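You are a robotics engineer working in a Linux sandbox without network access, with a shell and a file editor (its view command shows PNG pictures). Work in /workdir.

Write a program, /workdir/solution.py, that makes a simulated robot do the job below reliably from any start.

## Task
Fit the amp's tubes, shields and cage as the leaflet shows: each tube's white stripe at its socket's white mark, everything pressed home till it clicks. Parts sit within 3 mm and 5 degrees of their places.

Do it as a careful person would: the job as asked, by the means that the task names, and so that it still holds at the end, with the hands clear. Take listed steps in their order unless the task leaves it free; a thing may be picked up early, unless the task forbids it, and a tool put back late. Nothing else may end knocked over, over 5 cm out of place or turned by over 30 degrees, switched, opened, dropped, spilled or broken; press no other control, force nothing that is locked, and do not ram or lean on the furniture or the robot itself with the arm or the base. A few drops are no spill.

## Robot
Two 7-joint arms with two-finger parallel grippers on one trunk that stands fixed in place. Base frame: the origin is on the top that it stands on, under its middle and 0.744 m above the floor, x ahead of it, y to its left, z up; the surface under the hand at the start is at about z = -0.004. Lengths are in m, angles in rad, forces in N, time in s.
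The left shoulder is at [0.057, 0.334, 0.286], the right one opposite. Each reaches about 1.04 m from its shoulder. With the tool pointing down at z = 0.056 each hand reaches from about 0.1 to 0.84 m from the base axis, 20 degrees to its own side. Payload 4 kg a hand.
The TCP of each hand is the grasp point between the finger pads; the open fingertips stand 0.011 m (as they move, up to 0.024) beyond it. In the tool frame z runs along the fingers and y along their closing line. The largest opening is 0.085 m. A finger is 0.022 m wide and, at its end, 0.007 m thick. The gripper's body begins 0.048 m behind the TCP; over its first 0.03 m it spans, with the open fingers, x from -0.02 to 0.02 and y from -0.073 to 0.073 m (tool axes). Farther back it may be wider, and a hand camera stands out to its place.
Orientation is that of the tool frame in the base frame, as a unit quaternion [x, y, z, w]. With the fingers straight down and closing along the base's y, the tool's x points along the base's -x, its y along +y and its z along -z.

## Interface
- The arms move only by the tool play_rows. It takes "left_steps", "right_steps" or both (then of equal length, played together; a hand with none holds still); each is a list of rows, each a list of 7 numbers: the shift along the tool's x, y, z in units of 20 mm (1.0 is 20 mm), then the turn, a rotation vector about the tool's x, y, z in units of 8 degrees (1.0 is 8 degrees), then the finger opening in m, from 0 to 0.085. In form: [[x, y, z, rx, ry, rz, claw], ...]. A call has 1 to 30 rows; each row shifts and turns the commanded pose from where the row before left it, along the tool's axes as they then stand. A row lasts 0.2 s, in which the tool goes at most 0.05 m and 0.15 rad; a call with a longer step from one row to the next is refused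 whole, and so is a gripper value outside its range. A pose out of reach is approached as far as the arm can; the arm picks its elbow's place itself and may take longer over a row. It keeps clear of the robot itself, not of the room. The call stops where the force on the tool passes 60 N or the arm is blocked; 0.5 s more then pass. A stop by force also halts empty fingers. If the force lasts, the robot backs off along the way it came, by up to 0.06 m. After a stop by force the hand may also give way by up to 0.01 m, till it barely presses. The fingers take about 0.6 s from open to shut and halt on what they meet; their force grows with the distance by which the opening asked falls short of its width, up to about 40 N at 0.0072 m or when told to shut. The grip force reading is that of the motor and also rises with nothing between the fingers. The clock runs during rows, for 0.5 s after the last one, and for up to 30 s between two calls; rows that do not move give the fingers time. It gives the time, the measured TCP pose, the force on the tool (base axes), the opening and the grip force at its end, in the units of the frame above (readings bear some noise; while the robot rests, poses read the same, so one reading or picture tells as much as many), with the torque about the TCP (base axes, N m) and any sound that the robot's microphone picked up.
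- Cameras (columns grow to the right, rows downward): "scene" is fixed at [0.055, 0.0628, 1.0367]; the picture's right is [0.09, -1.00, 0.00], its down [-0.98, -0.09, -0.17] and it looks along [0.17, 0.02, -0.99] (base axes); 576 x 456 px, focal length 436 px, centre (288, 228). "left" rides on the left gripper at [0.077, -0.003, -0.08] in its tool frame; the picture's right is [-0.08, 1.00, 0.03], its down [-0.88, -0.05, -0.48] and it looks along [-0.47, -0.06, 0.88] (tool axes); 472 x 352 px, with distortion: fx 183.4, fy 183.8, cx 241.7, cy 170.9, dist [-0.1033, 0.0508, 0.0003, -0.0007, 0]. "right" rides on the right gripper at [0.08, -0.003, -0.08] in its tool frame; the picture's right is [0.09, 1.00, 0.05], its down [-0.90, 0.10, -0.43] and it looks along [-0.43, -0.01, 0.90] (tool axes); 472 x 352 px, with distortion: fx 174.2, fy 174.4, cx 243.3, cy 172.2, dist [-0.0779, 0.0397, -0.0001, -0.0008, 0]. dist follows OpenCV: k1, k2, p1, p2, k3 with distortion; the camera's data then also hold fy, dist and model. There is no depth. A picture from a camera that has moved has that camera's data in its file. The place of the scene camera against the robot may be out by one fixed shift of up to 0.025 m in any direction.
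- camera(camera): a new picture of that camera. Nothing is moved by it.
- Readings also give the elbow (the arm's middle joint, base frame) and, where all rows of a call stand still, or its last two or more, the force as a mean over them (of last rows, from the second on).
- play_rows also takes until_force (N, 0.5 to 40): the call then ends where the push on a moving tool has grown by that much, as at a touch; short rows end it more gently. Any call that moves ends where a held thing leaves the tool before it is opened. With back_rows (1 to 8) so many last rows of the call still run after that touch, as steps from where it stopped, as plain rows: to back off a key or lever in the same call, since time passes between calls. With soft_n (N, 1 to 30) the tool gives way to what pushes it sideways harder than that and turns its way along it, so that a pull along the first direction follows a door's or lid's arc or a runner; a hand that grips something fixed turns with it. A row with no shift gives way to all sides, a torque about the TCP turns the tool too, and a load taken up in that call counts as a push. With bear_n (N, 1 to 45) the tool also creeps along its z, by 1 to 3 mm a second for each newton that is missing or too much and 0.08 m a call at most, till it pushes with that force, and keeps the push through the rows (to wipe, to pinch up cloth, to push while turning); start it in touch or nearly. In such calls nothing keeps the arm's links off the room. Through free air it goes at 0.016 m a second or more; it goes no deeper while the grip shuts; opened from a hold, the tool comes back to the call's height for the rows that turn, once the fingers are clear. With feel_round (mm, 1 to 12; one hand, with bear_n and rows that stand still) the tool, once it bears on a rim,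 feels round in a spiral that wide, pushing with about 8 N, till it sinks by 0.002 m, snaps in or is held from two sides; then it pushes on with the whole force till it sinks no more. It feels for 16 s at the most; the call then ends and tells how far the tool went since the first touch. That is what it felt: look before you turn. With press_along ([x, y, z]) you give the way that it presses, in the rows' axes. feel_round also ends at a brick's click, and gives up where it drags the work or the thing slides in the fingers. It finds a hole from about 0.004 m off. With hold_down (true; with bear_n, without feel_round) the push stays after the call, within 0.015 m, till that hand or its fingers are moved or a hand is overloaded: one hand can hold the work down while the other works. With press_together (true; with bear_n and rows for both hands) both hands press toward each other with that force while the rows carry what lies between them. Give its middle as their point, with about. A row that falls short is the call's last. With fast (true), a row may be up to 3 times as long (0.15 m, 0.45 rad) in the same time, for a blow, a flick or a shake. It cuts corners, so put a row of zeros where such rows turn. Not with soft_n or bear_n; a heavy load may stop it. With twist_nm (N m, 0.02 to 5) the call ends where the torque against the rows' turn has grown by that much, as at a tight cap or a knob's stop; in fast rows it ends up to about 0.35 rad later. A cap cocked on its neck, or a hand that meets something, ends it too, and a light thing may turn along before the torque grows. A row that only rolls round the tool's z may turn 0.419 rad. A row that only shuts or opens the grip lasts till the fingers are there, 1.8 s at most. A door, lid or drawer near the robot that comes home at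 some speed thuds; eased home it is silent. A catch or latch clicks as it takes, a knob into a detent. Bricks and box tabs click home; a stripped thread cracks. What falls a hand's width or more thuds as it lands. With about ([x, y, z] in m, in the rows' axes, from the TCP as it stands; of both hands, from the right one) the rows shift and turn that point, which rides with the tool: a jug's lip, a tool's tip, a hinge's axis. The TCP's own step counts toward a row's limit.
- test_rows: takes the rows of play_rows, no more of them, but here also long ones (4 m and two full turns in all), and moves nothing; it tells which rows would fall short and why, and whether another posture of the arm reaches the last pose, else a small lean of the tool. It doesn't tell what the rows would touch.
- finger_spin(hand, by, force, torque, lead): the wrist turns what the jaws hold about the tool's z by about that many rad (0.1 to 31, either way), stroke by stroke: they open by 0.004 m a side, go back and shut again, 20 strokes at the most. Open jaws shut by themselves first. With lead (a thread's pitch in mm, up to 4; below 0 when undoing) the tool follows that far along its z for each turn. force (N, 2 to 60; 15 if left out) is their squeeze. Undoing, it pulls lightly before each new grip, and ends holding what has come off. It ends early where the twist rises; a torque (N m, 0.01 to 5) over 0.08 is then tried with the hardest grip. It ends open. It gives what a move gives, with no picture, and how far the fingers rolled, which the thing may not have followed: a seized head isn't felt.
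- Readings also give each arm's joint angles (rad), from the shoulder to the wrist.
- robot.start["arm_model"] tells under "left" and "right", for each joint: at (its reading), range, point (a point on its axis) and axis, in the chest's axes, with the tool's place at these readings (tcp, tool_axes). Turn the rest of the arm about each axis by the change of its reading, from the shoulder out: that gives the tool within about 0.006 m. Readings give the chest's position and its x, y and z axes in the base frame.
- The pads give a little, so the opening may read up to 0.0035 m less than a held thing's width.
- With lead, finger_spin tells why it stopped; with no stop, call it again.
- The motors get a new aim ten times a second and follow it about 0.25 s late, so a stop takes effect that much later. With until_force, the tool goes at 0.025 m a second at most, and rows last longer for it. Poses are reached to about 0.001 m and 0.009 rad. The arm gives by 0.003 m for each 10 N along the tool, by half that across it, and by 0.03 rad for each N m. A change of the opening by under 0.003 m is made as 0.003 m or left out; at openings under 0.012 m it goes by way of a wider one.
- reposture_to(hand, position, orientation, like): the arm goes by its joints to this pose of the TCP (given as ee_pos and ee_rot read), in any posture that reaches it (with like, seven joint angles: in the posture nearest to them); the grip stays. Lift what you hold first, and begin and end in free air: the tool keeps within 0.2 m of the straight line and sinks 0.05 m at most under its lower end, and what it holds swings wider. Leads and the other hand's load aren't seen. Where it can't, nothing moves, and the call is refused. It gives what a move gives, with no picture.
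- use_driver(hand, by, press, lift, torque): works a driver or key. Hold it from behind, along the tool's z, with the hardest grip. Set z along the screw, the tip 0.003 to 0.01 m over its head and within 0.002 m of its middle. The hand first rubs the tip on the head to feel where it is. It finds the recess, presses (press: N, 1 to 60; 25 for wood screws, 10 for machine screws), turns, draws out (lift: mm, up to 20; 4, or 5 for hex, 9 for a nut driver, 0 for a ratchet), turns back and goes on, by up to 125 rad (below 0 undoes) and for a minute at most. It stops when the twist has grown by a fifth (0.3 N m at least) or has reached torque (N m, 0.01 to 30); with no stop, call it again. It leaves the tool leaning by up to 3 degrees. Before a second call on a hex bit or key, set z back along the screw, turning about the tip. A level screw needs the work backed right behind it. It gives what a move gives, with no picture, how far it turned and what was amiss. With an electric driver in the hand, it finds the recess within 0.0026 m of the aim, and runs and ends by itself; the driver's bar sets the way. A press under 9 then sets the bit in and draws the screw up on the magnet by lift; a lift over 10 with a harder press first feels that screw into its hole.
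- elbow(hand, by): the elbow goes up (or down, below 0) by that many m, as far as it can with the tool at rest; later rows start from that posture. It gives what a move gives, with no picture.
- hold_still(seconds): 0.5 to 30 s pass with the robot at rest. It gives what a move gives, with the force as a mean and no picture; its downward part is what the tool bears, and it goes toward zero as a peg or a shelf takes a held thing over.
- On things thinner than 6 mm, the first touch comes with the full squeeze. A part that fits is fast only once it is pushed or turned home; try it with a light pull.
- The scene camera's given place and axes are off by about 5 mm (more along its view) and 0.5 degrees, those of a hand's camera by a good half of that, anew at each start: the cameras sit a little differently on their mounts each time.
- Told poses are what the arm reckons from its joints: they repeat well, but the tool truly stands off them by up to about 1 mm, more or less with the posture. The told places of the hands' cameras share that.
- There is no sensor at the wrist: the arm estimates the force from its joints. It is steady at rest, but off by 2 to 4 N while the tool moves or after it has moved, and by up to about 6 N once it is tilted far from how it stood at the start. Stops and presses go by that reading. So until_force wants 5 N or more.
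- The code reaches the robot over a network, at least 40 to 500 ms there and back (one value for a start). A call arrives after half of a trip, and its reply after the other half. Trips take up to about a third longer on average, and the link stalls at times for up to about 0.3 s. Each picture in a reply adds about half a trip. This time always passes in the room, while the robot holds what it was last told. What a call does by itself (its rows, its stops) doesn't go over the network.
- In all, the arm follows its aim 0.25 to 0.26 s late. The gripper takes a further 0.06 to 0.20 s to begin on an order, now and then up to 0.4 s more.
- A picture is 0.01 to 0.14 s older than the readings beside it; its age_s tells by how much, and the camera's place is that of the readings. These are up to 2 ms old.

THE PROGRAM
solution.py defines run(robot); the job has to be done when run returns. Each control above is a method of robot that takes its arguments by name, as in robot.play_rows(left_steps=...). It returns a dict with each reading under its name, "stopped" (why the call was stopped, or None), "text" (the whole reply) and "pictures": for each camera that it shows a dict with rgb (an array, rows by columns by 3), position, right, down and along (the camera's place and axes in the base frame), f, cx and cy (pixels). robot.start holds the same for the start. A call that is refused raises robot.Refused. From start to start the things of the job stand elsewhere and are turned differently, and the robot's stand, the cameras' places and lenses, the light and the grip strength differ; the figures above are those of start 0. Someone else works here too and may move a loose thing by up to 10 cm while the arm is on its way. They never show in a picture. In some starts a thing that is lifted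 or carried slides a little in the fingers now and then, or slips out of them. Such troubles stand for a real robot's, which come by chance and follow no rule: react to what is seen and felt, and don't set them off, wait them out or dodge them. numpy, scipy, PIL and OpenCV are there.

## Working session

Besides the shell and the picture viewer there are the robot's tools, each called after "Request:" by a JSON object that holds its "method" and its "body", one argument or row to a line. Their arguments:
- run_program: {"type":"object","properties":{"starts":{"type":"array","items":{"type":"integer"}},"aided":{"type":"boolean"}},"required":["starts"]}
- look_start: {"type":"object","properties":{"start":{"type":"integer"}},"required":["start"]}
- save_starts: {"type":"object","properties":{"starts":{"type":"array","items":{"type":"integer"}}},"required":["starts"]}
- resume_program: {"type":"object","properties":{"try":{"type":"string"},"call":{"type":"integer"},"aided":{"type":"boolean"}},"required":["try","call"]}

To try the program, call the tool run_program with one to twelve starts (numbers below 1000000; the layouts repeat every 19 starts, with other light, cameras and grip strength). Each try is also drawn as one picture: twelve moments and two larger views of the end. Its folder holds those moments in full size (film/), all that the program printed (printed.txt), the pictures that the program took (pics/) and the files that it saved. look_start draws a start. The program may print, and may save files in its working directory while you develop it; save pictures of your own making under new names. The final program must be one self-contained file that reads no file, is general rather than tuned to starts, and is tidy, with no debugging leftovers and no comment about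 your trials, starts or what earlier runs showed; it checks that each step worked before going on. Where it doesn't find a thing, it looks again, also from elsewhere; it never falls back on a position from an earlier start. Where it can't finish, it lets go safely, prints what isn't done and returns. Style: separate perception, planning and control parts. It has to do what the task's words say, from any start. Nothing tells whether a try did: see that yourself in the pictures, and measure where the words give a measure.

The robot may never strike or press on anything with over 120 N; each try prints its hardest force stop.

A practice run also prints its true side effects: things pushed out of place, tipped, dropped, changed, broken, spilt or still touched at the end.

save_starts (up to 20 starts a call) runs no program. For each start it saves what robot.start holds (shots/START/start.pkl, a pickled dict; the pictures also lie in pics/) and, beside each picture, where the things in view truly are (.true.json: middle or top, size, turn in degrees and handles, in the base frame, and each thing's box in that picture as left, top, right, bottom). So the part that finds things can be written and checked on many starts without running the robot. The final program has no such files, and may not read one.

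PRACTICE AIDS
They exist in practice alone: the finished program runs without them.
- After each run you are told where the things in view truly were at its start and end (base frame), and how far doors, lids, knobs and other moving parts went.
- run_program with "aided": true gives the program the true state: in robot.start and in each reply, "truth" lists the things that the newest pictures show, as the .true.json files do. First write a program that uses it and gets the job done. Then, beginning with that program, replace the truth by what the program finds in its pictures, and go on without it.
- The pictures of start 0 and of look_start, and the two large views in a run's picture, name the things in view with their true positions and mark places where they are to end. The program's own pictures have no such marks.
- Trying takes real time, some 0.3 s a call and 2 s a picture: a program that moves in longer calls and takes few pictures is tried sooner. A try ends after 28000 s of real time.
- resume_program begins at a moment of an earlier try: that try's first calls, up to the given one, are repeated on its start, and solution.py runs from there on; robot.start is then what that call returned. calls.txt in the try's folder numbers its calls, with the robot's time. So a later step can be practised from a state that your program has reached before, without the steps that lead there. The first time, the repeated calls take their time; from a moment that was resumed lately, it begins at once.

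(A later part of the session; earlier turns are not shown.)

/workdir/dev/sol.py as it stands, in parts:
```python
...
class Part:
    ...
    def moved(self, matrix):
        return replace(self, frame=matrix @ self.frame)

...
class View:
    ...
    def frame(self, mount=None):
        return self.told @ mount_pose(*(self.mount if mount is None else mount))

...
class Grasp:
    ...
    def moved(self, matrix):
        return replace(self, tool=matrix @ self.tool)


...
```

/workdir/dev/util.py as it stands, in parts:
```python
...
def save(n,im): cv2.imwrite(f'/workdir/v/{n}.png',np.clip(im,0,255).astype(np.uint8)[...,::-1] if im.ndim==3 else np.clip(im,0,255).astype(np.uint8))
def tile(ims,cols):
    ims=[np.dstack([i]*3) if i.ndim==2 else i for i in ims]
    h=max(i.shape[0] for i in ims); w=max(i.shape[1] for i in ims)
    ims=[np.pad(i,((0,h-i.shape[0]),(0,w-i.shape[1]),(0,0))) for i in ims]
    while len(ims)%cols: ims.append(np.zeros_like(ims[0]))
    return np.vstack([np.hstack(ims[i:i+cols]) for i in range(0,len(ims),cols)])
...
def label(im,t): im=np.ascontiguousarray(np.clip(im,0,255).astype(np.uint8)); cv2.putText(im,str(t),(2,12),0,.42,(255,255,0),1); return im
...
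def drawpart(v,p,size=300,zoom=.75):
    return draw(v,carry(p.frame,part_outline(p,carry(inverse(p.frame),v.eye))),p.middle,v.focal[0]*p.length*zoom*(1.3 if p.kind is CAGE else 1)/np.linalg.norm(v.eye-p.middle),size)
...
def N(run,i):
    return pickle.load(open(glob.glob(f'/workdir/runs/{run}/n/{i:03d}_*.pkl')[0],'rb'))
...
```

```bash
cd /workdir && cat src/s_scout.py src/g_held.py; cat dev/harness.py dev/extra_drop.py dev/mk.sh
```

```text
# ======================================================================================
# Control: looking about
# ======================================================================================

# Where along the row of sockets to look, from which azimuth and elevation, and the camera's rolls.
CALIBRATION_VIEWS = [(0.03, 115, 48, range(0, 360, 30)), (0.06, 180, 62, range(0, 360, 30)),
                     (-0.06, 180, 62, range(0, 360, 30)), (0.02, 180, 80, (0, 15, -15)),
                     (0, 180, 85, (90, 75, 105)), (-0.02, 180, 80, (180, 165, 195))]


def overhead(distance):
    """Camera offsets: straight above if the arm gets there, else leaning."""
    return [distance * EZ, (distance + 0.04) * EZ] + [
        distance * bearing(azimuth, np.radians(elevation)) / np.sin(np.radians(elevation))
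        for elevation in (70, 50) for azimuth in angles_to(360, 90)]


def aslant(distance, azimuth, elevation):
    """Camera offsets near a bearing, which is given in degrees."""
    return [(distance + more) * bearing(np.radians(azimuth + aside), np.radians(elevation + higher))
            for more, higher in ((0, 0), (0.03, 12)) for aside in (0, 25, -25)]


def azimuth_of(way):
    return np.degrees(np.arctan2(way[1], way[0]))


def hands_for(point):
    """Both hands, the nearer first."""
    return HANDS if point[1] > 0 else HANDS[::-1]


class Scout:
    """Takes the hands about the bench, and keeps what their cameras have found."""

    def __init__(self, body):
        self.body, self.bench = body, None
        self.is_surveyed = self.is_amp_in_doubt = self.has_part_fallen = False

    def solids(self, without=None, headroom=0.04):
        return unknown_room() if self.bench is None else room(self.bench, headroom) + self.bench.solids(without)

    def travel(self, hand, tool, posture):
        self.body.travel(hand, tool, posture, self.solids())

    def aim_camera(self, hand, target, offsets, headroom=0.04, rolls=range(0, 360, 30), partner_balls=None):
        """Points a hand's camera at a target from one of the offsets. Tells if the hand got to any."""
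        solids = self.solids(headroom=headroom)
        mover = self.body.mover(hand, solids, partner_balls)
        for tool, posture in mover.viewpoints(np.asarray(target, float), offsets, rolls)[:3]:
            with suppress(NoWay):
                self.body.travel(hand, tool, posture, solids)
                return True
        return False

    def look(self, hand, *aim):
        """A list with the picture from an aimed camera, empty if it can't be aimed so."""
        return [self.body.picture(hand)] if self.aim_camera(hand, *aim) else []

    def park(self, hand):
        place = np.array([0.38, 0.4 if hand == "left" else -0.4, 0.36])
        if np.linalg.norm(self.body.tool(hand)[:3, 3] - place) < 0.01:
            return
        mover = self.body.mover(hand, self.solids())
        tools = [pose(place, DOWN) @ spin(angle) for angle in angles_to(360, 90)]
        for (posture, _), tool in sorted(((reachable(mover, [tool]), tool) for tool in tools), key=lambda o: o[0][1]):
            if posture is not None:
                with suppress(NoWay):
                    return self.travel(hand, tool, posture)
        raise NoWay(f"the {hand} arm can't get out of the way")

    def find_amp(self):
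        """Finds the amp and the leaflet, and calibrates the hand cameras on the sockets."""
        self.bench, views, amp = None, [], None
        for hand in HANDS:
            self.park(hand)
        for hand, y in (("left", 0.0), ("left", 0.15), ("right", -0.15), ("right", 0.0)):
            self.park(other(hand))
            views += self.look(hand, (0.4, y, 0.05) + self.body.variation(0.03), aslant(0.42, 180, 75))
            if views and (amp := spot_amp(views[-1])) is not None:
                break
        else:
            raise Setback("the amp is not in sight")
        for hand, side in zip(HANDS, (1, -1)):
            self.park(other(hand))
            for y, azimuth in ((0.05, 180), (0.22, 170)):
                target = amp.point([0.2, side * y, 0.1]) + self.body.variation(0.03)
                views += self.look(hand, target, aslant(0.42, side * azimuth, 55))
        if (leaflet := find_leaflet(views, amp)) is None:
            raise Setback("the leaflet is not in sight")
        self.bench, close = Bench(amp, leaflet), []
        for hand, side in (("right", -1), ("left", 1)):
            self.park(other(hand))
            for y, azimuth, elevation, rolls in CALIBRATION_VIEWS:
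                offsets = [distance * bearing(np.radians(side * azimuth), np.radians(elevation))
                           for distance in (0.17, 0.195, 0.22)]
                close += self.look(hand, amp.point([0, side * y, SOCKET_TOP]), offsets, 0.105, rolls)
        if (amp := calibrate(close, amp, self.body.mounts)) is None:
            raise Setback("the sockets are not seen well enough")
        self.bench = Bench(amp, find_leaflet(views, amp) or leaflet)
        note("amp", amp=amp, leaflet=self.bench.leaflet, views=views + close, mounts=self.body.mounts, support=DEBUG["leaflet"])  # DEV

    def survey(self):
        """Looks over the whole bench for the wanted parts, and again from other places if one is missing."""
        bench, wanted, views = self.bench, self.bench.wanted(), []
        for shift in (0.0, 0.065):
            places = grid(np.arange(0.13, 0.6, 0.13) - shift, np.arange(-0.35, 0.43, 0.14) - shift, [bench.amp.bench])
            places += EY * bench.amp.frame[1, 3] / 2 + self.body.variation(0.03)
            places = [place for place in places if bench.leaflet.distance(place + 0.05 * EZ) > 0]
            for hand in HANDS:
                self.park(other(hand))
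                for place in sorted((p for p in places if hands_for(p)[0] == hand), key=lambda p: abs(p[1])):
                    views += self.look(hand, place, overhead(0.26), 0.115)
            bench.locate_holder(views)
            if bench.holder is not None and wanted[0].is_tube:
                views += self.look_at_holder()
            bench.survey(views, self.has_part_fallen)
            note("survey", bench=bench, views=views, wanted=wanted, found=[(p.kind.name, round(p.score, 2), p.middle) for p in bench.loose])  # DEV
            if sum(part.score > FOUND for part in bench.loose) == len(wanted):
                break
        self.is_surveyed = True

    def look_at_holder(self):
        holder, views = self.bench.holder, []
        hand = hands_for(holder[:3, 3])[0]
        self.park(other(hand))
        for azimuth, x in ((90, 0.05), (90, -0.05), (-90, 0)):
            offsets = aslant(0.25, azimuth_of(holder[:3, 0]) + azimuth, 48)
            views += self.look(hand, carry(holder, [x, 0, 0.05]), offsets, 0.115)
        return views

    def examine(self, part):
        """Fits a loose part anew from close by, and finds which end is its top."""
        bench, views = self.bench, []
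        distance = 0.21 if part.kind is CAGE else 0.17
        azimuths = azimuth_of(part.axis) + np.array((0, 180, 90) if part.kind is SHIELD else (45, 165, 285))
        for hand in hands_for(part.middle):
            self.park(other(hand))
            for offsets in [overhead(distance)] + [aslant(distance, azimuth, 52) for azimuth in azimuths]:
                views += self.look(hand, part.middle + self.body.variation(0.015), offsets)
            if len(views) > 2:
                break
        found = refine(part, views, bench.screens(part))
        note("examine", part=part, found=found, views=views, screens=bench.screens(part), score=found.score, shift=found.middle - part.middle, ends=None if part.kind.is_tube else DEBUG.get("ends"))  # DEV
        rivals = [refine(Part(kind, part.scale, part.frame), views, bench.screens(part)).score
                  for kind in TUBES if part.kind.is_tube and kind is not part.kind]
        if found.score < max(rivals + [FOUND]):
            bench.mistaken.append(part)
            raise Setback(f"the {part.kind.name} is not where it was expected")
        part.frame, part.score = found.frame, found.score
        bench.refit_near(part, views)

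    def confirm(self, part, hand):
        """A last look before a hand closes in, since someone may have moved the part."""
        views = [self.body.picture(hand)]
        seen = fit_part(part, [slide(0.002 * way) for way in (EX, EY)], views)
        note("confirm", part=part, found=seen, views=views, score=seen.score, like=likeness(seen, views), shift=seen.middle - part.middle)  # DEV
        if seen.score + 0.25 * np.sqrt(likeness(seen, views)) < 0.3:
            raise Setback(f"the {part.kind.name} has moved")

    def look_at_seat(self, hand, seat):
        """Views of a seat from the amp's front and from above. They also show if the amp has shifted."""
        bench, views = self.bench, []
        target = seat.point(EZ * 0.03) + self.body.variation(0.02)
        for aside in (-30, 30):
            offsets = aslant(0.24 if seat.kind is CAGE else 0.18, azimuth_of(-bench.amp.frame[:3, 0]) + aside, 48)
            views += self.look(hand, target, offsets)
        views += self.look(hand, bench.amp.point([0, 0, SOCKET_TOP]), overhead(0.25))
        if not bench.follow_amp(views):
            raise Setback("the amp is not where it was")
        self.is_amp_in_doubt = False
        return views
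# ======================================================================================
# Perception: parts in a hand, and the tubes' stripes
# ======================================================================================

def fit_held(part, views, way=0.008):
    """A held part fitted to views, all in the tool frame. It may have slid and turned between the pads."""
    pads = EZ * 0.012
    freedoms = [slide(EX * way), slide(EZ * way), pivot(pads, EY * 20 * way), slide(EY * 0.0015), pivot(pads, EX * 0.04)]
    if part.kind is CAGE or abs(part.axis[2]) < 0.9:
        freedoms.append(pivot(pads, EZ * 0.04))
    return fit_part(part, freedoms, views, (), (1.0, 0.4, 0.15))


def slid_by(part, before, after):
    """How far a part held by its top has slid out between two views of that hand's own camera.

    The light on it changes as the hand turns, so only the directions of its edges are compared.
    """
    def edge_directions(view, reach):
        sheet = sheet_at(pose(carry(part.frame, EZ * (part.length - 0.022)), axes_from(EX, EZ)),
                         (reach, 0.8 * part.radius), step)
        along, across = np.gradient(np.log(blur(sample(view.tone, before.project(sheet)).mean(-1), 1.2) + 0.1))
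        rise = along + 1j * across
        doubled = rise ** 2 / (np.abs(rise) ** 2 + 0.02 ** 2)
        return np.float32(np.dstack([doubled.real, doubled.imag]))

    step, most = 0.0004, 0.012
    match = cv2.matchTemplate(edge_directions(after, 0.036 + most), edge_directions(before, 0.036), cv2.TM_CCORR_NORMED)
    DEBUG["slid"] = match.ravel()  # DEV
    return step * match.argmax() - most


def centred(tube, view):
    """The tube, shifted across a view so that it lies midway between the flanks of its base."""
    across = unit(np.cross(EZ, carry(inverse(tube.frame), view.eye)))
    shifts = np.arange(-30, 31) * 0.0001
    flanks = []
    for side in (-1, 1):
        places = grid(np.linspace(PINS + 0.0025, BASE_TOP - 0.0025, 9), side * (tube.kind.radius + 0.0003) + shifts)
        tone = sample(view.tone, view.project(tube.point(places @ [EZ, across]))).reshape(9, -1, 3)
        rise = np.median(np.linalg.norm(ndimage.gaussian_filter1d(tone, 3, axis=1, order=1), axis=-1), axis=0)
        peak = np.argmax(rise * np.exp(-0.5 * (shifts / 0.0018) ** 2))
        mass = (np.maximum(rise - 0.4 * rise[peak], 0) + 1e-9) * (np.abs(shifts - shifts[peak]) < 0.0012)
        flanks.append(np.average(shifts, weights=mass))
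    DEBUG["flanks"] = flanks  # DEV
    trust = 1 / (1 + ((flanks[1] - flanks[0]) / 0.0016) ** 4)
    return replace(tube, frame=tube.frame @ pose(tube.scale * trust * np.mean(flanks) * across))


def stripe_angle(tube, views, solids=(), within=np.pi):
    """The angle about the tube's axis from its -x to the white stripe; None if it isn't seen within reach.

    A highlight on the base looks like the stripe but moves with the viewpoint, so each spot counts
    with the lesser of what its two best views show.
    """
    angles = angles_to(360, 1) - np.pi
    places = grid(angles, (0.0145, 0.016, 0.026, 0.0275, 0.029, 0.0305))
    local = ((tube.kind.radius + 0.001) * -heading(places[:, 0]) + places[:, 1:] * EZ).reshape(360, -1, 3)
    facing, ridges = [], []
    for view in views:
        points = centred(tube, view).point(local)
        white = np.median(sample(view.tone, view.project(points)).min(-1), axis=1)
        white = np.log(ndimage.uniform_filter1d(white, 7, mode="wrap") + 0.1)
        beside = np.maximum(np.roll(white, 17), np.roll(white, -17))
        ridges.append(ndimage.uniform_filter1d(white, 9, mode="wrap") - beside)
        toward = unit(carry(inverse(tube.frame), view.eye) * [1, 1, 0])
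        facing.append(np.where(view.sees(points, solids).all(1), -heading(angles) @ toward, 0))
    order = np.argsort(facing, axis=0)[-2:]
    weights, best = (np.take_along_axis(np.array(values), order, 0) for values in (facing, ridges))
    evidence = np.where((weights.min(0) > 0.35) & (np.abs(angles) <= within), best.min(0), 0)
    peak = int(evidence.argmax())
    DEBUG["stripe"] = evidence[peak], np.roll(evidence, -peak)[20:-20].max()  # DEV
    if evidence[peak] < 0.15:
        return None
    near = np.arange(peak - 12, peak + 13)
    masses = [np.maximum(ridges[k][near % 360] - 0.4 * ridges[k][near % 360].max(), 0) for k in order[:, peak]]
    middles = [np.radians(np.average(near, weights=mass)) - np.pi for mass in masses]
    DEBUG["stripes"] = middles, weights[:, peak]  # DEV
    return np.average(middles, weights=weights[:, peak] ** 6)
import os; os.environ["OMP_NUM_THREADS"]=os.environ["OPENBLAS_NUM_THREADS"]="1"
import sys, pickle, time, copy, importlib.util, shutil, glob
shutil.copy('/workdir/dev/sol.py','sol_copy.py')
spec=importlib.util.spec_from_file_location('sol','sol_copy.py'); sol=importlib.util.module_from_spec(spec); sys.modules['sol']=sol; spec.loader.exec_module(sol)
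import numpy as np, cv2
cv2.setNumThreads(1)
np.set_printoptions(precision=4,suppress=True,linewidth=250)
sol.View.__getstate__=lambda s:{k:v for k,v in s.__dict__.items() if k not in('tone','robot_range')}
sol.Kind.__reduce__=lambda k:{'preamp tube':'PREAMP','power tube':'POWER','rectifier':'RECTIFIER','shield':'SHIELD','cage':'CAGE'}[k.name]
RESUME=None
#EXTRA
class Spy:
    def __init__(s,r): s.r=r; s.n=0; s.start=r.start; s.Refused=r.Refused; s.t=0; s.truth=None
    def __getattr__(s,name):
        f=getattr(s.r,name)
        def call(**k):
            out=f(**k); s.n+=1; s.t=out.get('t',s.t)
            if out.get('truth'): s.truth=out['truth']
            if out.get('heard') or (out.get('stopped') and 'until_force' not in k): sol.note('event',call=name,heard=out.get('heard'),stopped=out.get('stopped'),L=out.get('left_ee_pos'),R=out.get('right_ee_pos'))
            return out
        return call
def run(robot):
    spy=Spy(robot); log=open('log.txt','w'); count=[0]; t0=time.time(); os.makedirs('n',exist_ok=True)
    def short(v):
        if isinstance(v,float): return f'{v:.4g}'
        if isinstance(v,(list,tuple)): return '('+' '.join(map(short,v))+')'
        return str(v)
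    def note(tag,**k):
        count[0]+=1
        big=('views','bench','part','found','screens','amp','leaflet','grasp','wanted','seat_part','mounts')
        s=' '.join(f'{a}={short(b)}' for a,b in k.items() if not isinstance(b,(sol.Part,sol.Bench)) and (a not in big or a=='found'))
        if spy.truth and 'views' in k and 'part' in k:
            key=k['part'].kind.name.split()[0]; k['truth']=spy.truth
            s+=' TRUTH '+str([(t['centre'],t['yaw'],t['tilt']) for t in spy.truth if key in t['name'] or (tag=='verify' and 'chassis' in t['name'])])
        log.write(f"{count[0]} c{spy.n} t{spy.t:.0f} cpu{time.process_time():.0f} r{time.time()-t0:.0f} {tag} {k['part'].kind.name if 'part' in k else ''} {s}\n"); log.flush()
        if 'views' in k or 'bench' in k: pickle.dump(k,open(f'n/{count[0]:03d}_{tag}.pkl','wb'))
    def checkpoint(job):
        job.body.robot=None; job.body.readings.pop('pictures',None); pickle.dump(job,open(f'n/ck_{spy.n}.pkl','wb')); job.body.robot=spy; note('checkpoint')
    sol.note,sol.checkpoint=note,checkpoint
    if RESUME:
        job=pickle.load(open(RESUME,'rb')); job.body.robot=spy; spy.n=int(RESUME.split('_')[-1][:-4]); sol.Scout.find_amp=lambda s:None
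        for a in job.body.arms.values(): a.low[5]=0.2
    else: job=sol.Job(spy)
    job.work()
DONE=set(); START=0
_init=sol.Job.__init__
def init(j,robot):
    global START
    START=int(np.asarray(robot.start['pictures']['scene']['rgb']).astype(int).sum()%840); _init(j,robot); sol.note('forced',k=START)
sol.Job.__init__=init
def want(h,mode):
    i=len(h.scout.bench.seated); k=START
    if i in DONE or (i+k)%7 not in (0,2,5) or (i+k//2)%3!=mode: return False
    DONE.add(i); sol.note('forced',mode=mode,step=i); return True
def drop(h):
    h.body.grip(h.hand,h.body.width(h.hand)+0.012); raise sol.Setback('forced drop')
_hover,_line,_over,_bare=sol.Handler.hover,sol.Handler.line_up,sol.Handler.hand_over,sol.Handler.is_barely_held
def hover(h,seat):
    t=_hover(h,seat)
    if want(h,0): drop(h)
    return t
def line(h,t):
    t=_line(h,t)
    if want(h,1): drop(h)
    return t
def over(h):
    if want(h,2):
        b=h.body; r=np.random.default_rng(START); to=h.scout.bench.amp.point([r.uniform(-.04,.02),r.uniform(-.13,.13),.19 if h.held.kind.is_tube else .24])
        h.scout.park(sol.other(h.hand))
        t=sol.pose(to-h.held.moved(b.tool(h.hand)).middle)@b.tool(h.hand); q=b.mover(h.hand,h.scout.solids()).options(t)[0]
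        if len(q): h.scout.travel(h.hand,t,q[0]); drop(h)
    _over(h)
def bare(h):
    i=len(h.scout.bench.seated)
    if i==START%4 and ('b',i) not in DONE: DONE.add(('b',i)); return True
    return _bare(h)
sol.Handler.hover,sol.Handler.line_up,sol.Handler.hand_over,sol.Handler.is_barely_held=hover,line,over,bare
#!/bin/bash
# dev build: dev/sol.py = all sources; solution.py = harness. optional arg: checkpoint to resume from
cd /workdir; for f in src/*.py; do cat $f; echo; echo; done > dev/sol.py; python3 -m py_compile dev/sol.py
if [ -n "$1" ]; then sed "s|^RESUME=None|RESUME='/workdir/$1'|" dev/harness.py > solution.py; else cp dev/harness.py solution.py; fi
```

```bash
cd /workdir && sed 's/TRUTH.*//' runs/025_start63/log.txt | grep -v -e roll -e checkpoint | cut -c1-190 | head -120
```

```text
1 c0 t0 cpu0 r0 forced  k=215
3 c47 t151 cpu4 r95 amp  support=0.8621
5 c113 t300 cpu44 r305 survey  found=((cage 0.54 [ 0.3733 -0.3446  0.0269]) (rectifier 0.53 [0.2756 0.2663 0.016 ]) (preamp tube 0.49 [0.1379 0.1692 0.0141]) (preamp tube 0.48 [0.4657 0.252 
6 c122 t357 cpu45 r338 examine preamp tube score=0.5106 shift=[ 0.0002 -0.0001  0.001 ] ends=None 
7 c122 t357 cpu46 r338 grasp preamp tube cost=0.6776
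8 c125 t364 cpu46 r343 confirm preamp tube score=0.5886 like=0.5647 shift=[0.0002 0.0003 0.    ] 
9 c128 t370 cpu46 r346 reach  hand=left stopped=None short=0.0001152 force=[1.  2.1 0.5]
10 c129 t371 cpu46 r347 shut  hand=left width=0 expected=0.02967 force=[0.6 2.2 0.4]
11 c131 t375 cpu46 r349 setback  text=the left hand did not get its grip
13 c199 t510 cpu80 r473 survey  found=((cage 0.56 [ 0.3728 -0.3452  0.0269]) (rectifier 0.53 [0.2754 0.2658 0.016 ]) (preamp tube 0.49 [0.4655 0.2514 0.0141]) (preamp tube 0.44 [0.0617 0.141
14 c213 t586 cpu82 r517 examine preamp tube score=0.4199 shift=[ 0.0002 -0.0007  0.0019] ends=None 
15 c213 t586 cpu83 r519 grasp preamp tube cost=1.024
16 c220 t613 cpu83 r534 confirm preamp tube score=0.6217 like=0.8948 shift=[0.     0.0003 0.    ] 
17 c223 t619 cpu83 r538 reach  hand=right stopped=None short=0.0005813 force=[-0.2  1.  -0.2]
18 c224 t620 cpu83 r539 shut  hand=right width=0.0308 expected=0.02967 force=[-0.1  1.1  0. ]
19 c225 t622 cpu83 r540 forced  mode=2 step=0
20 c227 t629 cpu83 r547 event  call=play_rows heard=thud stopped=None L=(0.3797 0.4004 0.3601) R=(0.3602 -0.151 0.2115)
21 c227 t629 cpu83 r547 setback  text=forced drop
23 c294 t761 cpu125 r712 survey  found=((cage 0.48 [ 0.373  -0.3455  0.0269]) (rectifier 0.51 [0.2753 0.2657 0.016 ]) (preamp tube 0.49 [0.4655 0.2514 0.0141]) (preamp tube 0.42 [ 0.4072 -0.
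24 c306 t825 cpu127 r749 examine preamp tube score=0.4656 shift=[0.0002 0.0009 0.0009] ends=None 
25 c306 t825 cpu128 r751 grasp preamp tube cost=2.054
26 c309 t838 cpu128 r759 confirm preamp tube score=0.5607 like=0.878 shift=[0.0002 0.0006 0.    ] 
27 c312 t844 cpu128 r762 reach  hand=left stopped=None short=0.0003203 force=[0.2 0.3 0.2]
28 c313 t846 cpu128 r763 shut  hand=left width=0.0304 expected=0.02967 force=[0.1 0.2 0.9]
29 c320 t864 cpu129 r780 refused  hand=right a=[-0.031  0.84  -0.916  1.365 -0.59   1.834 -0.183] b=[-0.0769  1.2903 -0.2154  2.4198 -1.3816  1.5519  0.1128] text=it found no way there; noth
30 c320 t864 cpu129 r781 refused  hand=right a=[-0.031  0.84  -0.916  1.365 -0.59   1.834 -0.183] b=[-0.054   1.0651 -0.5657  1.8924 -0.9858  1.6929 -0.0351] text=it found no way there; noth
31 c320 t864 cpu129 r781 refused  hand=right a=[-0.031  0.84  -0.916  1.365 -0.59   1.834 -0.183] b=[-0.0425  0.9526 -0.7408  1.6287 -0.7879  1.7635 -0.1091] text=it found no way there; noth
32 c322 t868 cpu129 r783 refused  hand=right a=[-0.04   0.949 -0.735  1.628 -0.791  1.768 -0.108] b=[-0.054   1.0651 -0.5657  1.8924 -0.9858  1.6929 -0.0351] text=it found no way there; noth
33 c327 t873 cpu129 r789 offer preamp tube hand=left score=0.5873 shift=[ 0.0013 -0.      0.0003] 
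34 c331 t880 cpu129 r796 offer preamp tube hand=left score=0.4964 shift=[-0.0009 -0.0002  0.0009] 
35 c335 t888 cpu129 r802 reach  hand=right stopped=None short=0.0004175 force=[-2.3  0.1 -2. ]
36 c336 t890 cpu129 r804 shut  hand=right width=0.0284 expected=0.02758 force=[-2.3  0.1 -1.8]
46 c362 t932 cpu130 r849 inspect preamp tube hand=right score=0.577 foot=[-0.0002 -0.0006  0.0714] axis=[ 0.0095  0.0051 -0.9999] stripe=2.051 ev=(1.3146232 -0.12676096) at=[0.2202 0.012  0.
47 c363 t932 cpu130 r850 hold preamp tube hand=right slid=0 match=0.51228267 
48 c366 t951 cpu130 r869 hold preamp tube hand=right slid=0 match=0.5594513 
49 c366 t951 cpu130 r869 hover preamp tube hand=right offset=[-0.0004 -0.0003 -0.    ] expect=[0.3134 0.0796 0.193 ] 
50 c368 t955 cpu130 r873 hold preamp tube hand=right slid=0 match=0.52436334 
51 c370 t959 cpu130 r876 lower  spot=[0. 0. 0.] height=0.001479 force=[-1.8 -0.8  1.7] click=False off=[-0.      0.0001  0.0015]
52 c375 t964 cpu130 r882 event  call=play_rows heard=snap stopped=None L=(0.3799 0.4 0.3601) R=(0.3137 0.0797 0.1366)
53 c375 t964 cpu130 r882 pressed  pushes=[ 2.  4.  7. 11. 15. 18.] click=True force=[-0.4 -2.5 17.6] over=0.002479
55 c387 t993 cpu130 r902 verify preamp tube score=0.4187 shift=[-0.0014  0.0001  0.    ] stripe=-0.6651 followed=(0.4895 0.0005853) 
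57 c397 t1026 cpu132 r923 examine preamp tube score=0.4863 shift=[-0.0002 -0.0009  0.0004] ends=None 
58 c397 t1026 cpu133 r924 grasp preamp tube cost=None
59 c400 t1034 cpu133 r929 confirm preamp tube score=0.5167 like=0.8484 shift=[-0.0001  0.0002  0.    ] 
60 c402 t1039 cpu133 r932 touch  stopped=stopped in row 9 (right hand): the force on the tool changed by as much as was asked; the commanded pose now lies on the row's line, as far along as 
61 c405 t1044 cpu133 r937 shove  what=preamp tube plan=[0.0094 0.0117 0.5236] stopped=None force=[-1.2 -0.5  5.7] went=[ 0.0092  0.0128 -0.0003]
62 c417 t1076 cpu134 r958 examine preamp tube score=0.4942 shift=[-0.0249 -0.0152  0.0003] ends=None 
63 c417 t1076 cpu136 r960 grasp preamp tube cost=0.3035
64 c421 t1086 cpu136 r965 confirm preamp tube score=0.4071 like=0.1437 shift=[0.0001 0.0004 0.    ] 
65 c424 t1091 cpu136 r968 reach  hand=right stopped=None short=0.0007263 force=[-0.3  0.   0.4]
66 c425 t1093 cpu136 r969 shut  hand=right width=0.0304 expected=0.02967 force=[-0.8 -0.9  0.7]
67 c431 t1111 cpu136 r989 refused  hand=left a=[-0.288  0.038 -0.07   1.648  0.003  1.456 -1.353] b=[-0.2192  1.2365  0.002   2.4463 -1.1049  1.5874  0.1704] text=it found no way there; noth
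68 c432 t1115 cpu136 r992 refused  hand=left a=[-0.26   0.637 -0.04   2.051 -0.552  1.517 -0.592] b=[-0.2192  1.2365  0.002   2.4463 -1.1049  1.5874  0.1704] text=it found no way there; noth
69 c433 t1117 cpu136 r995 refused  hand=left a=[-0.246  0.935 -0.026  2.251 -0.827  1.546 -0.213] b=[-0.2192  1.2365  0.002   2.4463 -1.1049  1.5874  0.1704] text=it found no way there; noth
70 c441 t1127 cpu136 r1005 offer preamp tube hand=right score=0.4 shift=[ 0.0018  0.0003 -0.0021] 
71 c444 t1131 cpu136 r1010 offer preamp tube hand=right score=0.3659 shift=[-0.0002 -0.0002  0.0005] 
72 c448 t1139 cpu136 r1016 reach  hand=left stopped=None short=0.0004135 force=[0.  3.6 1.1]
73 c449 t1141 cpu136 r1017 shut  hand=left width=0 expected=0.02758 force=[1.4 4.8 1. ]
74 c451 t1145 cpu136 r1021 setback  text=the left hand did not get its grip
76 c462 t1171 cpu137 r1047 offer preamp tube hand=right score=0.2651 shift=[-0.0034 -0.0004  0.0032] 
77 c465 t1176 cpu137 r1052 offer preamp tube hand=right score=0.173 shift=[0.0056 0.0008 0.0085] 
78 c469 t1184 cpu137 r1058 reach  hand=left stopped=None short=0.0005273 force=[-2.1  3.7  2.3]
79 c470 t1185 cpu137 r1059 shut  hand=left width=0 expected=0.02758 force=[-2.3  3.6  2.3]
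80 c472 t1189 cpu137 r1062 setback  text=the left hand did not get its grip
82 c476 t1196 cpu138 r1070 refused  hand=right a=[-0.147  0.552 -1.78   2.26   0.986  0.874  2.093] b=[-1.1474  1.1048 -0.8298  2.4264 -0.307   0.706  -1.2098] text=it found no way there; no
83 c487 t1231 cpu138 r1103 offer preamp tube hand=right score=0.2708 shift=[-0.0041  0.0002 -0.0095] 
84 c490 t1234 cpu138 r1107 offer preamp tube hand=right score=0.4389 shift=[-0.0008 -0.0003 -0.0001] 
85 c494 t1242 cpu138 r1113 reach  hand=left stopped=None short=-0.0001045 force=[1.4 2.7 1.5]
86 c495 t1244 cpu138 r1115 shut  hand=left width=0 expected=0.02758 force=[1.4 2.7 1.4]
87 c497 t1247 cpu138 r1118 setback  text=the left hand did not get its grip
89 c511 t1276 cpu139 r1146 offer preamp tube hand=right score=0.354 shift=[ 0.0002 -0.0011  0.0006] 
90 c515 t1282 cpu139 r1151 offer preamp tube hand=right score=0.4136 shift=[ 0.0002  0.0003 -0.0003] 
91 c519 t1290 cpu139 r1157 reach  hand=left stopped=None short=0.0003016 force=[0.  2.8 1.9]
92 c520 t1291 cpu139 r1159 shut  hand=left width=0 expected=0.02758 force=[0.  2.7 2. ]
93 c522 t1295 cpu139 r1162 setback  text=the left hand did not get its grip
95 c526 t1303 cpu139 r1169 refused  hand=right a=[-1.082  1.037 -0.927  2.429 -0.227  0.663 -1.428] b=[-0.7599  0.52   -2.1655  2.4419  0.8239  0.7465  2.3463] text=it found no way there; no
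96 c526 t1303 cpu139 r1170 refused  hand=right a=[-1.082  1.037 -0.927  2.429 -0.227  0.663 -1.428] b=[-0.921   0.7785 -1.5463  2.4354  0.2984  0.7048  0.4591] text=it found no way there; no
97 c528 t1311 cpu139 r1177 refused  hand=right a=[-0.922  0.766 -1.543  2.436  0.286  0.703  0.469] b=[-0.7599  0.52   -2.1655  2.4419  0.8239  0.7465  2.3463] text=it found no way there; no
98 c531 t1322 cpu139 r1187 refused  hand=left a=[-0.288  0.419 -0.311  2.037 -0.759  1.421 -0.03 ] b=[-0.3708  0.8052 -0.6391  2.4307 -1.5201  1.3724 -0.2885] text=it found no way there; not
99 c539 t1334 cpu139 r1200 offer preamp tube hand=right score=0.3706 shift=[ 0.0021  0.0003 -0.0023] 
100 c542 t1339 cpu139 r1205 offer preamp tube hand=right score=0.4098 shift=[-0.0006  0.0002  0.0003] 
101 c546 t1347 cpu139 r1211 reach  hand=left stopped=None short=0.0006739 force=[0.8 2.2 1.1]
102 c547 t1349 cpu139 r1213 shut  hand=left width=0 expected=0.02758 force=[0.7 2.5 1.5]
103 c549 t1353 cpu139 r1216 setback  text=the left hand did not get its grip
105 c554 t1364 cpu140 r1226 refused  hand=left a=[-0.269  0.038 -0.054  1.649  0.005  1.454  1.787] b=[-0.2212  1.2392  0.002   2.4461 -1.1038  1.5881  0.1642] text=it found no way there; no
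106 c555 t1367 cpu140 r1229 refused  hand=left a=[-0.257  0.639 -0.038  2.049 -0.548  1.515  0.972] b=[-0.2212  1.2392  0.002   2.4461 -1.1038  1.5881  0.1642] text=it found no way there; no
107 c556 t1370 cpu140 r1231 refused  hand=left a=[-0.222  0.939  0.005  2.25  -0.829  1.564  0.583] b=[-0.2212  1.2392  0.002   2.4461 -1.1038  1.5881  0.1642] text=it found no way there; no
108 c564 t1380 cpu140 r1241 offer preamp tube hand=right score=0.2414 shift=[ 0.0014  0.     -0.0018] 
109 c567 t1384 cpu140 r1246 offer preamp tube hand=right score=0.2874 shift=[ 0.0052 -0.0017 -0.0059] 
110 c571 t1392 cpu140 r1252 reach  hand=left stopped=None short=0.0004955 force=[-0.3  3.7  1.4]
111 c572 t1393 cpu140 r1254 shut  hand=left width=0.0204 expected=0.02758 force=[-2.1  7.6 -2.6]
112 c574 t1397 cpu140 r1257 setback  text=the left hand did not get its grip
114 c578 t1405 cpu140 r1265 refused  hand=right a=[-0.141  0.548 -1.766  2.243  0.953  0.881  2.129] b=[-0.7027  0.996  -0.9243  2.1635 -0.1176  0.9842 -1.4423] text=it found no way there; n
115 c590 t1436 cpu141 r1293 offer preamp tube hand=right score=0.3204 shift=[0.0003 0.0016 0.0026] 
116 c590 t1436 cpu141 r1293 setback  text=the left hand can't get at the top of the preamp tube
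118 c605 t1469 cpu141 r1322 offer preamp tube hand=right score=0.1729 shift=[-0.0052 -0.0004 -0.0058] 
119 c608 t1472 cpu141 r1325 offer preamp tube hand=right score=0.2078 shift=[ 0.0016 -0.0003 -0.0031] 
120 c612 t1480 cpu141 r1330 reach  hand=left stopped=None short=0.0002779 force=[1.1 2.1 2.2]
121 c613 t1482 cpu141 r1332 shut  hand=left width=0 expected=0.02758 force=[2.1 2.8 1.9]
122 c615 t1486 cpu141 r1335 setback  text=the left hand did not get its grip
124 c619 t1493 cpu142 r1342 refused  hand=right a=[-1.033  0.998 -0.902  2.443 -0.326  0.646 -1.288] b=[-0.7045  0.5162 -1.9802  2.31    0.5648  1.0492  2.7111] text=it found no way there; n
125 c619 t1493 cpu142 r1342 refused  hand=right a=[-1.033  0.998 -0.902  2.443 -0.326  0.646 -1.288] b=[-0.8688  0.7571 -1.4411  2.3765  0.1194  0.8476  0.7116] text=it found no way there; n
126 c628 t1520 cpu142 r1368 offer preamp tube hand=right score=0.179 shift=[-0.0021 -0.0005 -0.0063] 
127 c632 t1526 cpu142 r1374 offer preamp tube hand=right score=0.2952 shift=[0.0022 0.0019 0.0005] 
128 c636 t1534 cpu142 r1379 reach  hand=left stopped=None short=0.0001051 force=[-0.2  4.7  3.7]
129 c637 t1536 cpu142 r1381 shut  hand=left width=0 expected=0.02758 force=[-0.2  4.6  3.7]
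130 c639 t1539 cpu142 r1384 setback  text=the left hand did not get its grip
132 c643 t1548 cpu145 r1394 setback  text=the hands find no place to meet
134 c646 t1554 cpu148 r1403 setback  text=the hands find no place to meet
136 c649 t1561 cpu151 r1411 setback  text=the hands find no place to meet
138 c652 t1567 cpu154 r1419 setback  text=the hands find no place to meet
140 c655 t1574 cpu156 r1427 setback  text=the hands find no place to meet
142 c658 t1580 cpu159 r1435 setback  text=the hands find no place to meet
144 c661 t1586 cpu162 r1444 setback  text=the hands find no place to meet
146 c663 t1592 cpu162 r1448 putdown  hand=right at=[ 0.29   -0.24    0.0141]
```

```bash
cd /workdir && cat dev/util.py dev/rep.py
```

```text
import os; os.environ["OMP_NUM_THREADS"]=os.environ["OPENBLAS_NUM_THREADS"]="1"
import sys, json, glob, pickle, os
for f in sorted(glob.glob('/workdir/src/*.py')):
    exec(compile(open(f).read(),f,'exec'),globals())
np.set_printoptions(precision=4,suppress=True,linewidth=170)
def load(p):
    d=json.load(open(p[:-4]+'.json')); d['rgb']=cv2.imread(p)[:,:,::-1]
    return View(d,p.split('_')[-1][:-4])
def tri(obs):
    A=np.zeros((3,3));b=np.zeros(3)
    for v,px in obs:
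        r=v.rays([px])[0]; M=np.eye(3)-np.outer(r,r); A+=M; b+=M@v.eye
    return np.linalg.solve(A,b)
def save(n,im): cv2.imwrite(f'/workdir/v/{n}.png',np.clip(im,0,255).astype(np.uint8)[...,::-1] if im.ndim==3 else np.clip(im,0,255).astype(np.uint8))
def tile(ims,cols):
    ims=[np.dstack([i]*3) if i.ndim==2 else i for i in ims]
    h=max(i.shape[0] for i in ims); w=max(i.shape[1] for i in ims)
    ims=[np.pad(i,((0,h-i.shape[0]),(0,w-i.shape[1]),(0,0))) for i in ims]
    while len(ims)%cols: ims.append(np.zeros_like(ims[0]))
    return np.vstack([np.hstack(ims[i:i+cols]) for i in range(0,len(ims),cols)])
DATA=sorted(glob.glob('/workdir/runs/009_*/views.pkl')+glob.glob('/workdir/runs/01[01]_*/views.pkl'),key=lambda p:int(p.split('start')[1].split('/')[0]))
def mkview(d):
    v=View.__new__(View); v.__dict__.update({k:x for k,x in d.items() if k in('camera','tools','blockers','rgb','told','mount','focal','centre','dist')}); v.drift=0; return v
def num(p): return int(p.split('start')[1].split('/')[0])
def data(p):
    if isinstance(p,int): p=[q for q in DATA if num(q)==p][0]
    T,out=pickle.load(open(p,'rb'))
    return T,[(t,mkview(d)) for t,d in out]
def label(im,t): im=np.ascontiguousarray(np.clip(im,0,255).astype(np.uint8)); cv2.putText(im,str(t),(2,12),0,.42,(255,255,0),1); return im
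def cdata(n):
    T,vs=data(n); f,s,m=pickle.load(open('/workdir/dev/cal.pkl','rb'))[n]
    for t,v in vs: v.mount=m[v.camera]
    return T,vs,Amp(f,s)
NUMS=[num(p) for p in DATA]
KN={'preamp tube':PREAMP,'power tube':POWER,'rectifier tube':RECTIFIER,'tube shield':SHIELD,'tube cage':CAGE}
def draw(v,pts,centre,r,size=300,col=(0,255,0)):
    px=v.project(np.asarray(centre,float)); k=size/2/r
    M=np.array([[k,0,size/2-px[0]*k],[0,k,size/2-px[1]*k]])
    im=cv2.warpAffine(np.clip(v.tone*110,0,255).astype(np.uint8),M,(size,size),flags=cv2.INTER_CUBIC)
    for q in v.project(np.reshape(pts,(-1,3))):
        x,y=np.rint(M@[*q,1]).astype(int)
        if 0<=x<size and 0<=y<size: im[y,x]=col
    return im
def drawpart(v,p,size=300,zoom=.75):
    return draw(v,carry(p.frame,part_outline(p,carry(inverse(p.frame),v.eye))),p.middle,v.focal[0]*p.length*zoom*(1.3 if p.kind is CAGE else 1)/np.linalg.norm(v.eye-p.middle),size)
WANT=[PREAMP,PREAMP,POWER,RECTIFIER,SHIELD,SHIELD,CAGE]
def true_leaflet(T):
    t=T['leaflet'][0]; k=t['size'][0]/.412; L=pose([*t['centre'][:2],t['foot_top_z'][0]])@spin(np.radians(t['yaw']+90))
    return block(L@pose([-.095*k,0,0],turn(EY*.524)),(-.002,-.208*k,0),(.16,.208*k,.305*k))
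def drawplan(plan,parts,solids=(),k=1):
    im=cv2.resize(np.clip(plan.tone*110,0,255).astype(np.uint8)[::-1,::-1],None,fx=k,fy=k,interpolation=cv2.INTER_CUBIC)
    px=lambda p:tuple(np.rint((((plan.sheet[-1,-1]-p)/plan.STEP)[[1,0]]+.5)*k-.5).astype(int).tolist())
    for p in parts:
        cv2.line(im,px(p.frame[:3,3]),px(p.frame[:3,3]+p.axis*p.length),(0,255,0)); cv2.circle(im,px(p.frame[:3,3]),2,(0,255,0))
        cv2.putText(im,f'{p.kind.name[:3]}{p.score*100:.0f}',px(p.middle),0,.35,(255,255,0))
    for s in solids:
        c=carry(s.frame,heading(np.arange(0,6.3,.3))*s.half[0]) if s.is_round else carry(s.frame,np.array([(1,1,0),(1,-1,0),(-1,-1,0),(-1,1,0)])*s.half)
        cv2.polylines(im,[np.array([px(q) for q in c])],True,(0,255,255))
    return im
import types
_m=types.ModuleType('sol'); _m.__dict__.update(globals()); sys.modules['sol']=_m
def N(run,i):
    return pickle.load(open(glob.glob(f'/workdir/runs/{run}/n/{i:03d}_*.pkl')[0],'rb'))
def notes(pat,tag):
    for p in sorted(glob.glob(f'/workdir/runs/{pat}/n/*_{tag}.pkl')):
        yield p.split('/')[3]+'/'+p.split('/')[-1][:3],pickle.load(open(p,'rb'))
class _R:
    def __init__(s,n): s.start=pickle.load(open(f'/workdir/shots/{n}/start.pkl','rb'))
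def mkjob(n):
    j=Job(_R(n)); j.bench=pickle.load(open(f'/workdir/dev/bench_{n}.pkl','rb')); return j
def schem(b,extra=(),k=560,lines=()):
    im=np.full((int(.72*k),int(.95*k),3),40,np.uint8)
    px=lambda p:(int((.5-p[1])*k),int((.7-p[0])*k))
    def poly(s,col):
        c=carry(s.frame,grid((-1,1),(-1,1),(-1,1))*s.half) if not(s.is_round and s.frame[2,2]>.9) else carry(s.frame,heading(np.arange(0,6.3,.3))*s.half[0])
        cv2.polylines(im,[cv2.convexHull(np.array([px(q) for q in c]))],True,col)
    for s in b.amp.solids()+[b.leaflet]+trunk_solids()[:3]+b.holder_solids()[:1]+b.clutter: poly(s,(150,150,150))
    for p,col in [(p,{PREAMP:(255,160,0),POWER:(0,200,255),RECTIFIER:(255,50,50)}.get(p.kind,(255,255,255))) for p in b.loose]+[(p,(0,255,0)) for p in extra]:
        poly(p.solid(),col); cv2.circle(im,px(p.frame[:3,3]),3,col,-1)
    for a,c in lines: cv2.arrowedLine(im,px(a),px(c),(255,0,255))
    return im
def rep(f,*pairs):
    p='/workdir/src/'+f+'.py'; s=open(p).read()
    for a,b in zip(pairs[::2],pairs[1::2]):
        assert s.count(a)==1,(f,s.count(a),a); s=s.replace(a,b)
    open(p,'w').write(s)
def between(f,a,b,new):
    p='/workdir/src/'+f+'.py'; s=open(p).read(); i=s.index(a); j=s.index(b,i+1) if b else len(s)
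    open(p,'w').write(s[:i]+new+s[j:])
```

```bash
cd /workdir && cat > /tmp/a.py <<'E'
exec(open('/workdir/dev/util.py').read())
ims=[]
for i in (62,64,70,71,77,84,90):
    k=N('025_start63',i)
    row=[label(drawpart(v,k['found'],240,1.0),f"{i} {v.camera}") for v in k['views']][:4]
    while len(row)<4: row.append(np.zeros((240,240,3),np.uint8))
    ims+=row
    print(i,k['found'].frame[:3,3],k['found'].axis,[(t['name'],t['centre'],t['yaw'],t['tilt']) for t in k.get('truth',[]) if 'preamp' in t['name']])
    if 'hand' in k:
        p=k['found'].moved(k['views'][-1].tools[k['hand']]); print('   est',p.middle,p.axis)
save('a',tile(ims[:16],4)); save('b',tile(ims[16:],4))
E
python3 /tmp/a.py
```

```text
62 [ 0.4221 -0.2435  0.0148] [-0.8053 -0.5929 -0.0022] [('preamp tube', [0.414, -0.249, 0.014], 128.0, 92), ('preamp tube', [0.313, 0.08, 0.103], -87.0, 0)]
64 [ 0.4222 -0.2431  0.0148] [-0.8053 -0.5929 -0.0022] [('preamp tube', [0.414, -0.249, 0.014], 128.0, 92), ('preamp tube', [0.313, 0.08, 0.103], -87.0, 0)]
70 [0.0251 0.0008 0.008 ] [-0.981  -0.014   0.1935] [('preamp tube', [0.198, -0.024, 0.202], -18.0, 104), ('preamp tube', [0.313, 0.08, 0.103], -87.0, 0)]
   est [ 0.2085 -0.0023  0.2101] [0.4257 0.8723 0.2404]
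71 [0.0248 0.0004 0.0083] [-0.9796 -0.0089  0.2006] [('preamp tube', [0.198, -0.024, 0.202], -18.0, 104), ('preamp tube', [0.313, 0.08, 0.103], -87.0, 0)]
   est [ 0.2088 -0.0019  0.2097] [0.4221 0.8764 0.2318]
77 [0.0255 0.0005 0.0146] [-0.9393 -0.0005  0.3432] [('preamp tube', [0.199, -0.023, 0.203], -20.0, 100), ('preamp tube', [0.313, 0.08, 0.103], -87.0, 0)]
   est [0.2106 0.0021 0.1971] [0.4204 0.9069 0.0284]
84 [ 0.022  -0.0005  0.0102] [-0.9789  0.0238  0.2032] [('preamp tube', [0.204, -0.183, 0.135], 34.0, 136), ('preamp tube', [0.313, 0.08, 0.103], -87.0, 0)]
   est [ 0.2141 -0.1668  0.1563] [0.3512 0.5811 0.7342]
90 [ 0.0222 -0.0002  0.0093] [-0.9723 -0.0062  0.2338] [('preamp tube', [0.2, -0.179, 0.13], 32.0, 130), ('preamp tube', [0.313, 0.08, 0.103], -87.0, 0)]
   est [ 0.2103 -0.1598  0.148 ] [0.3388 0.7151 0.6114]
```

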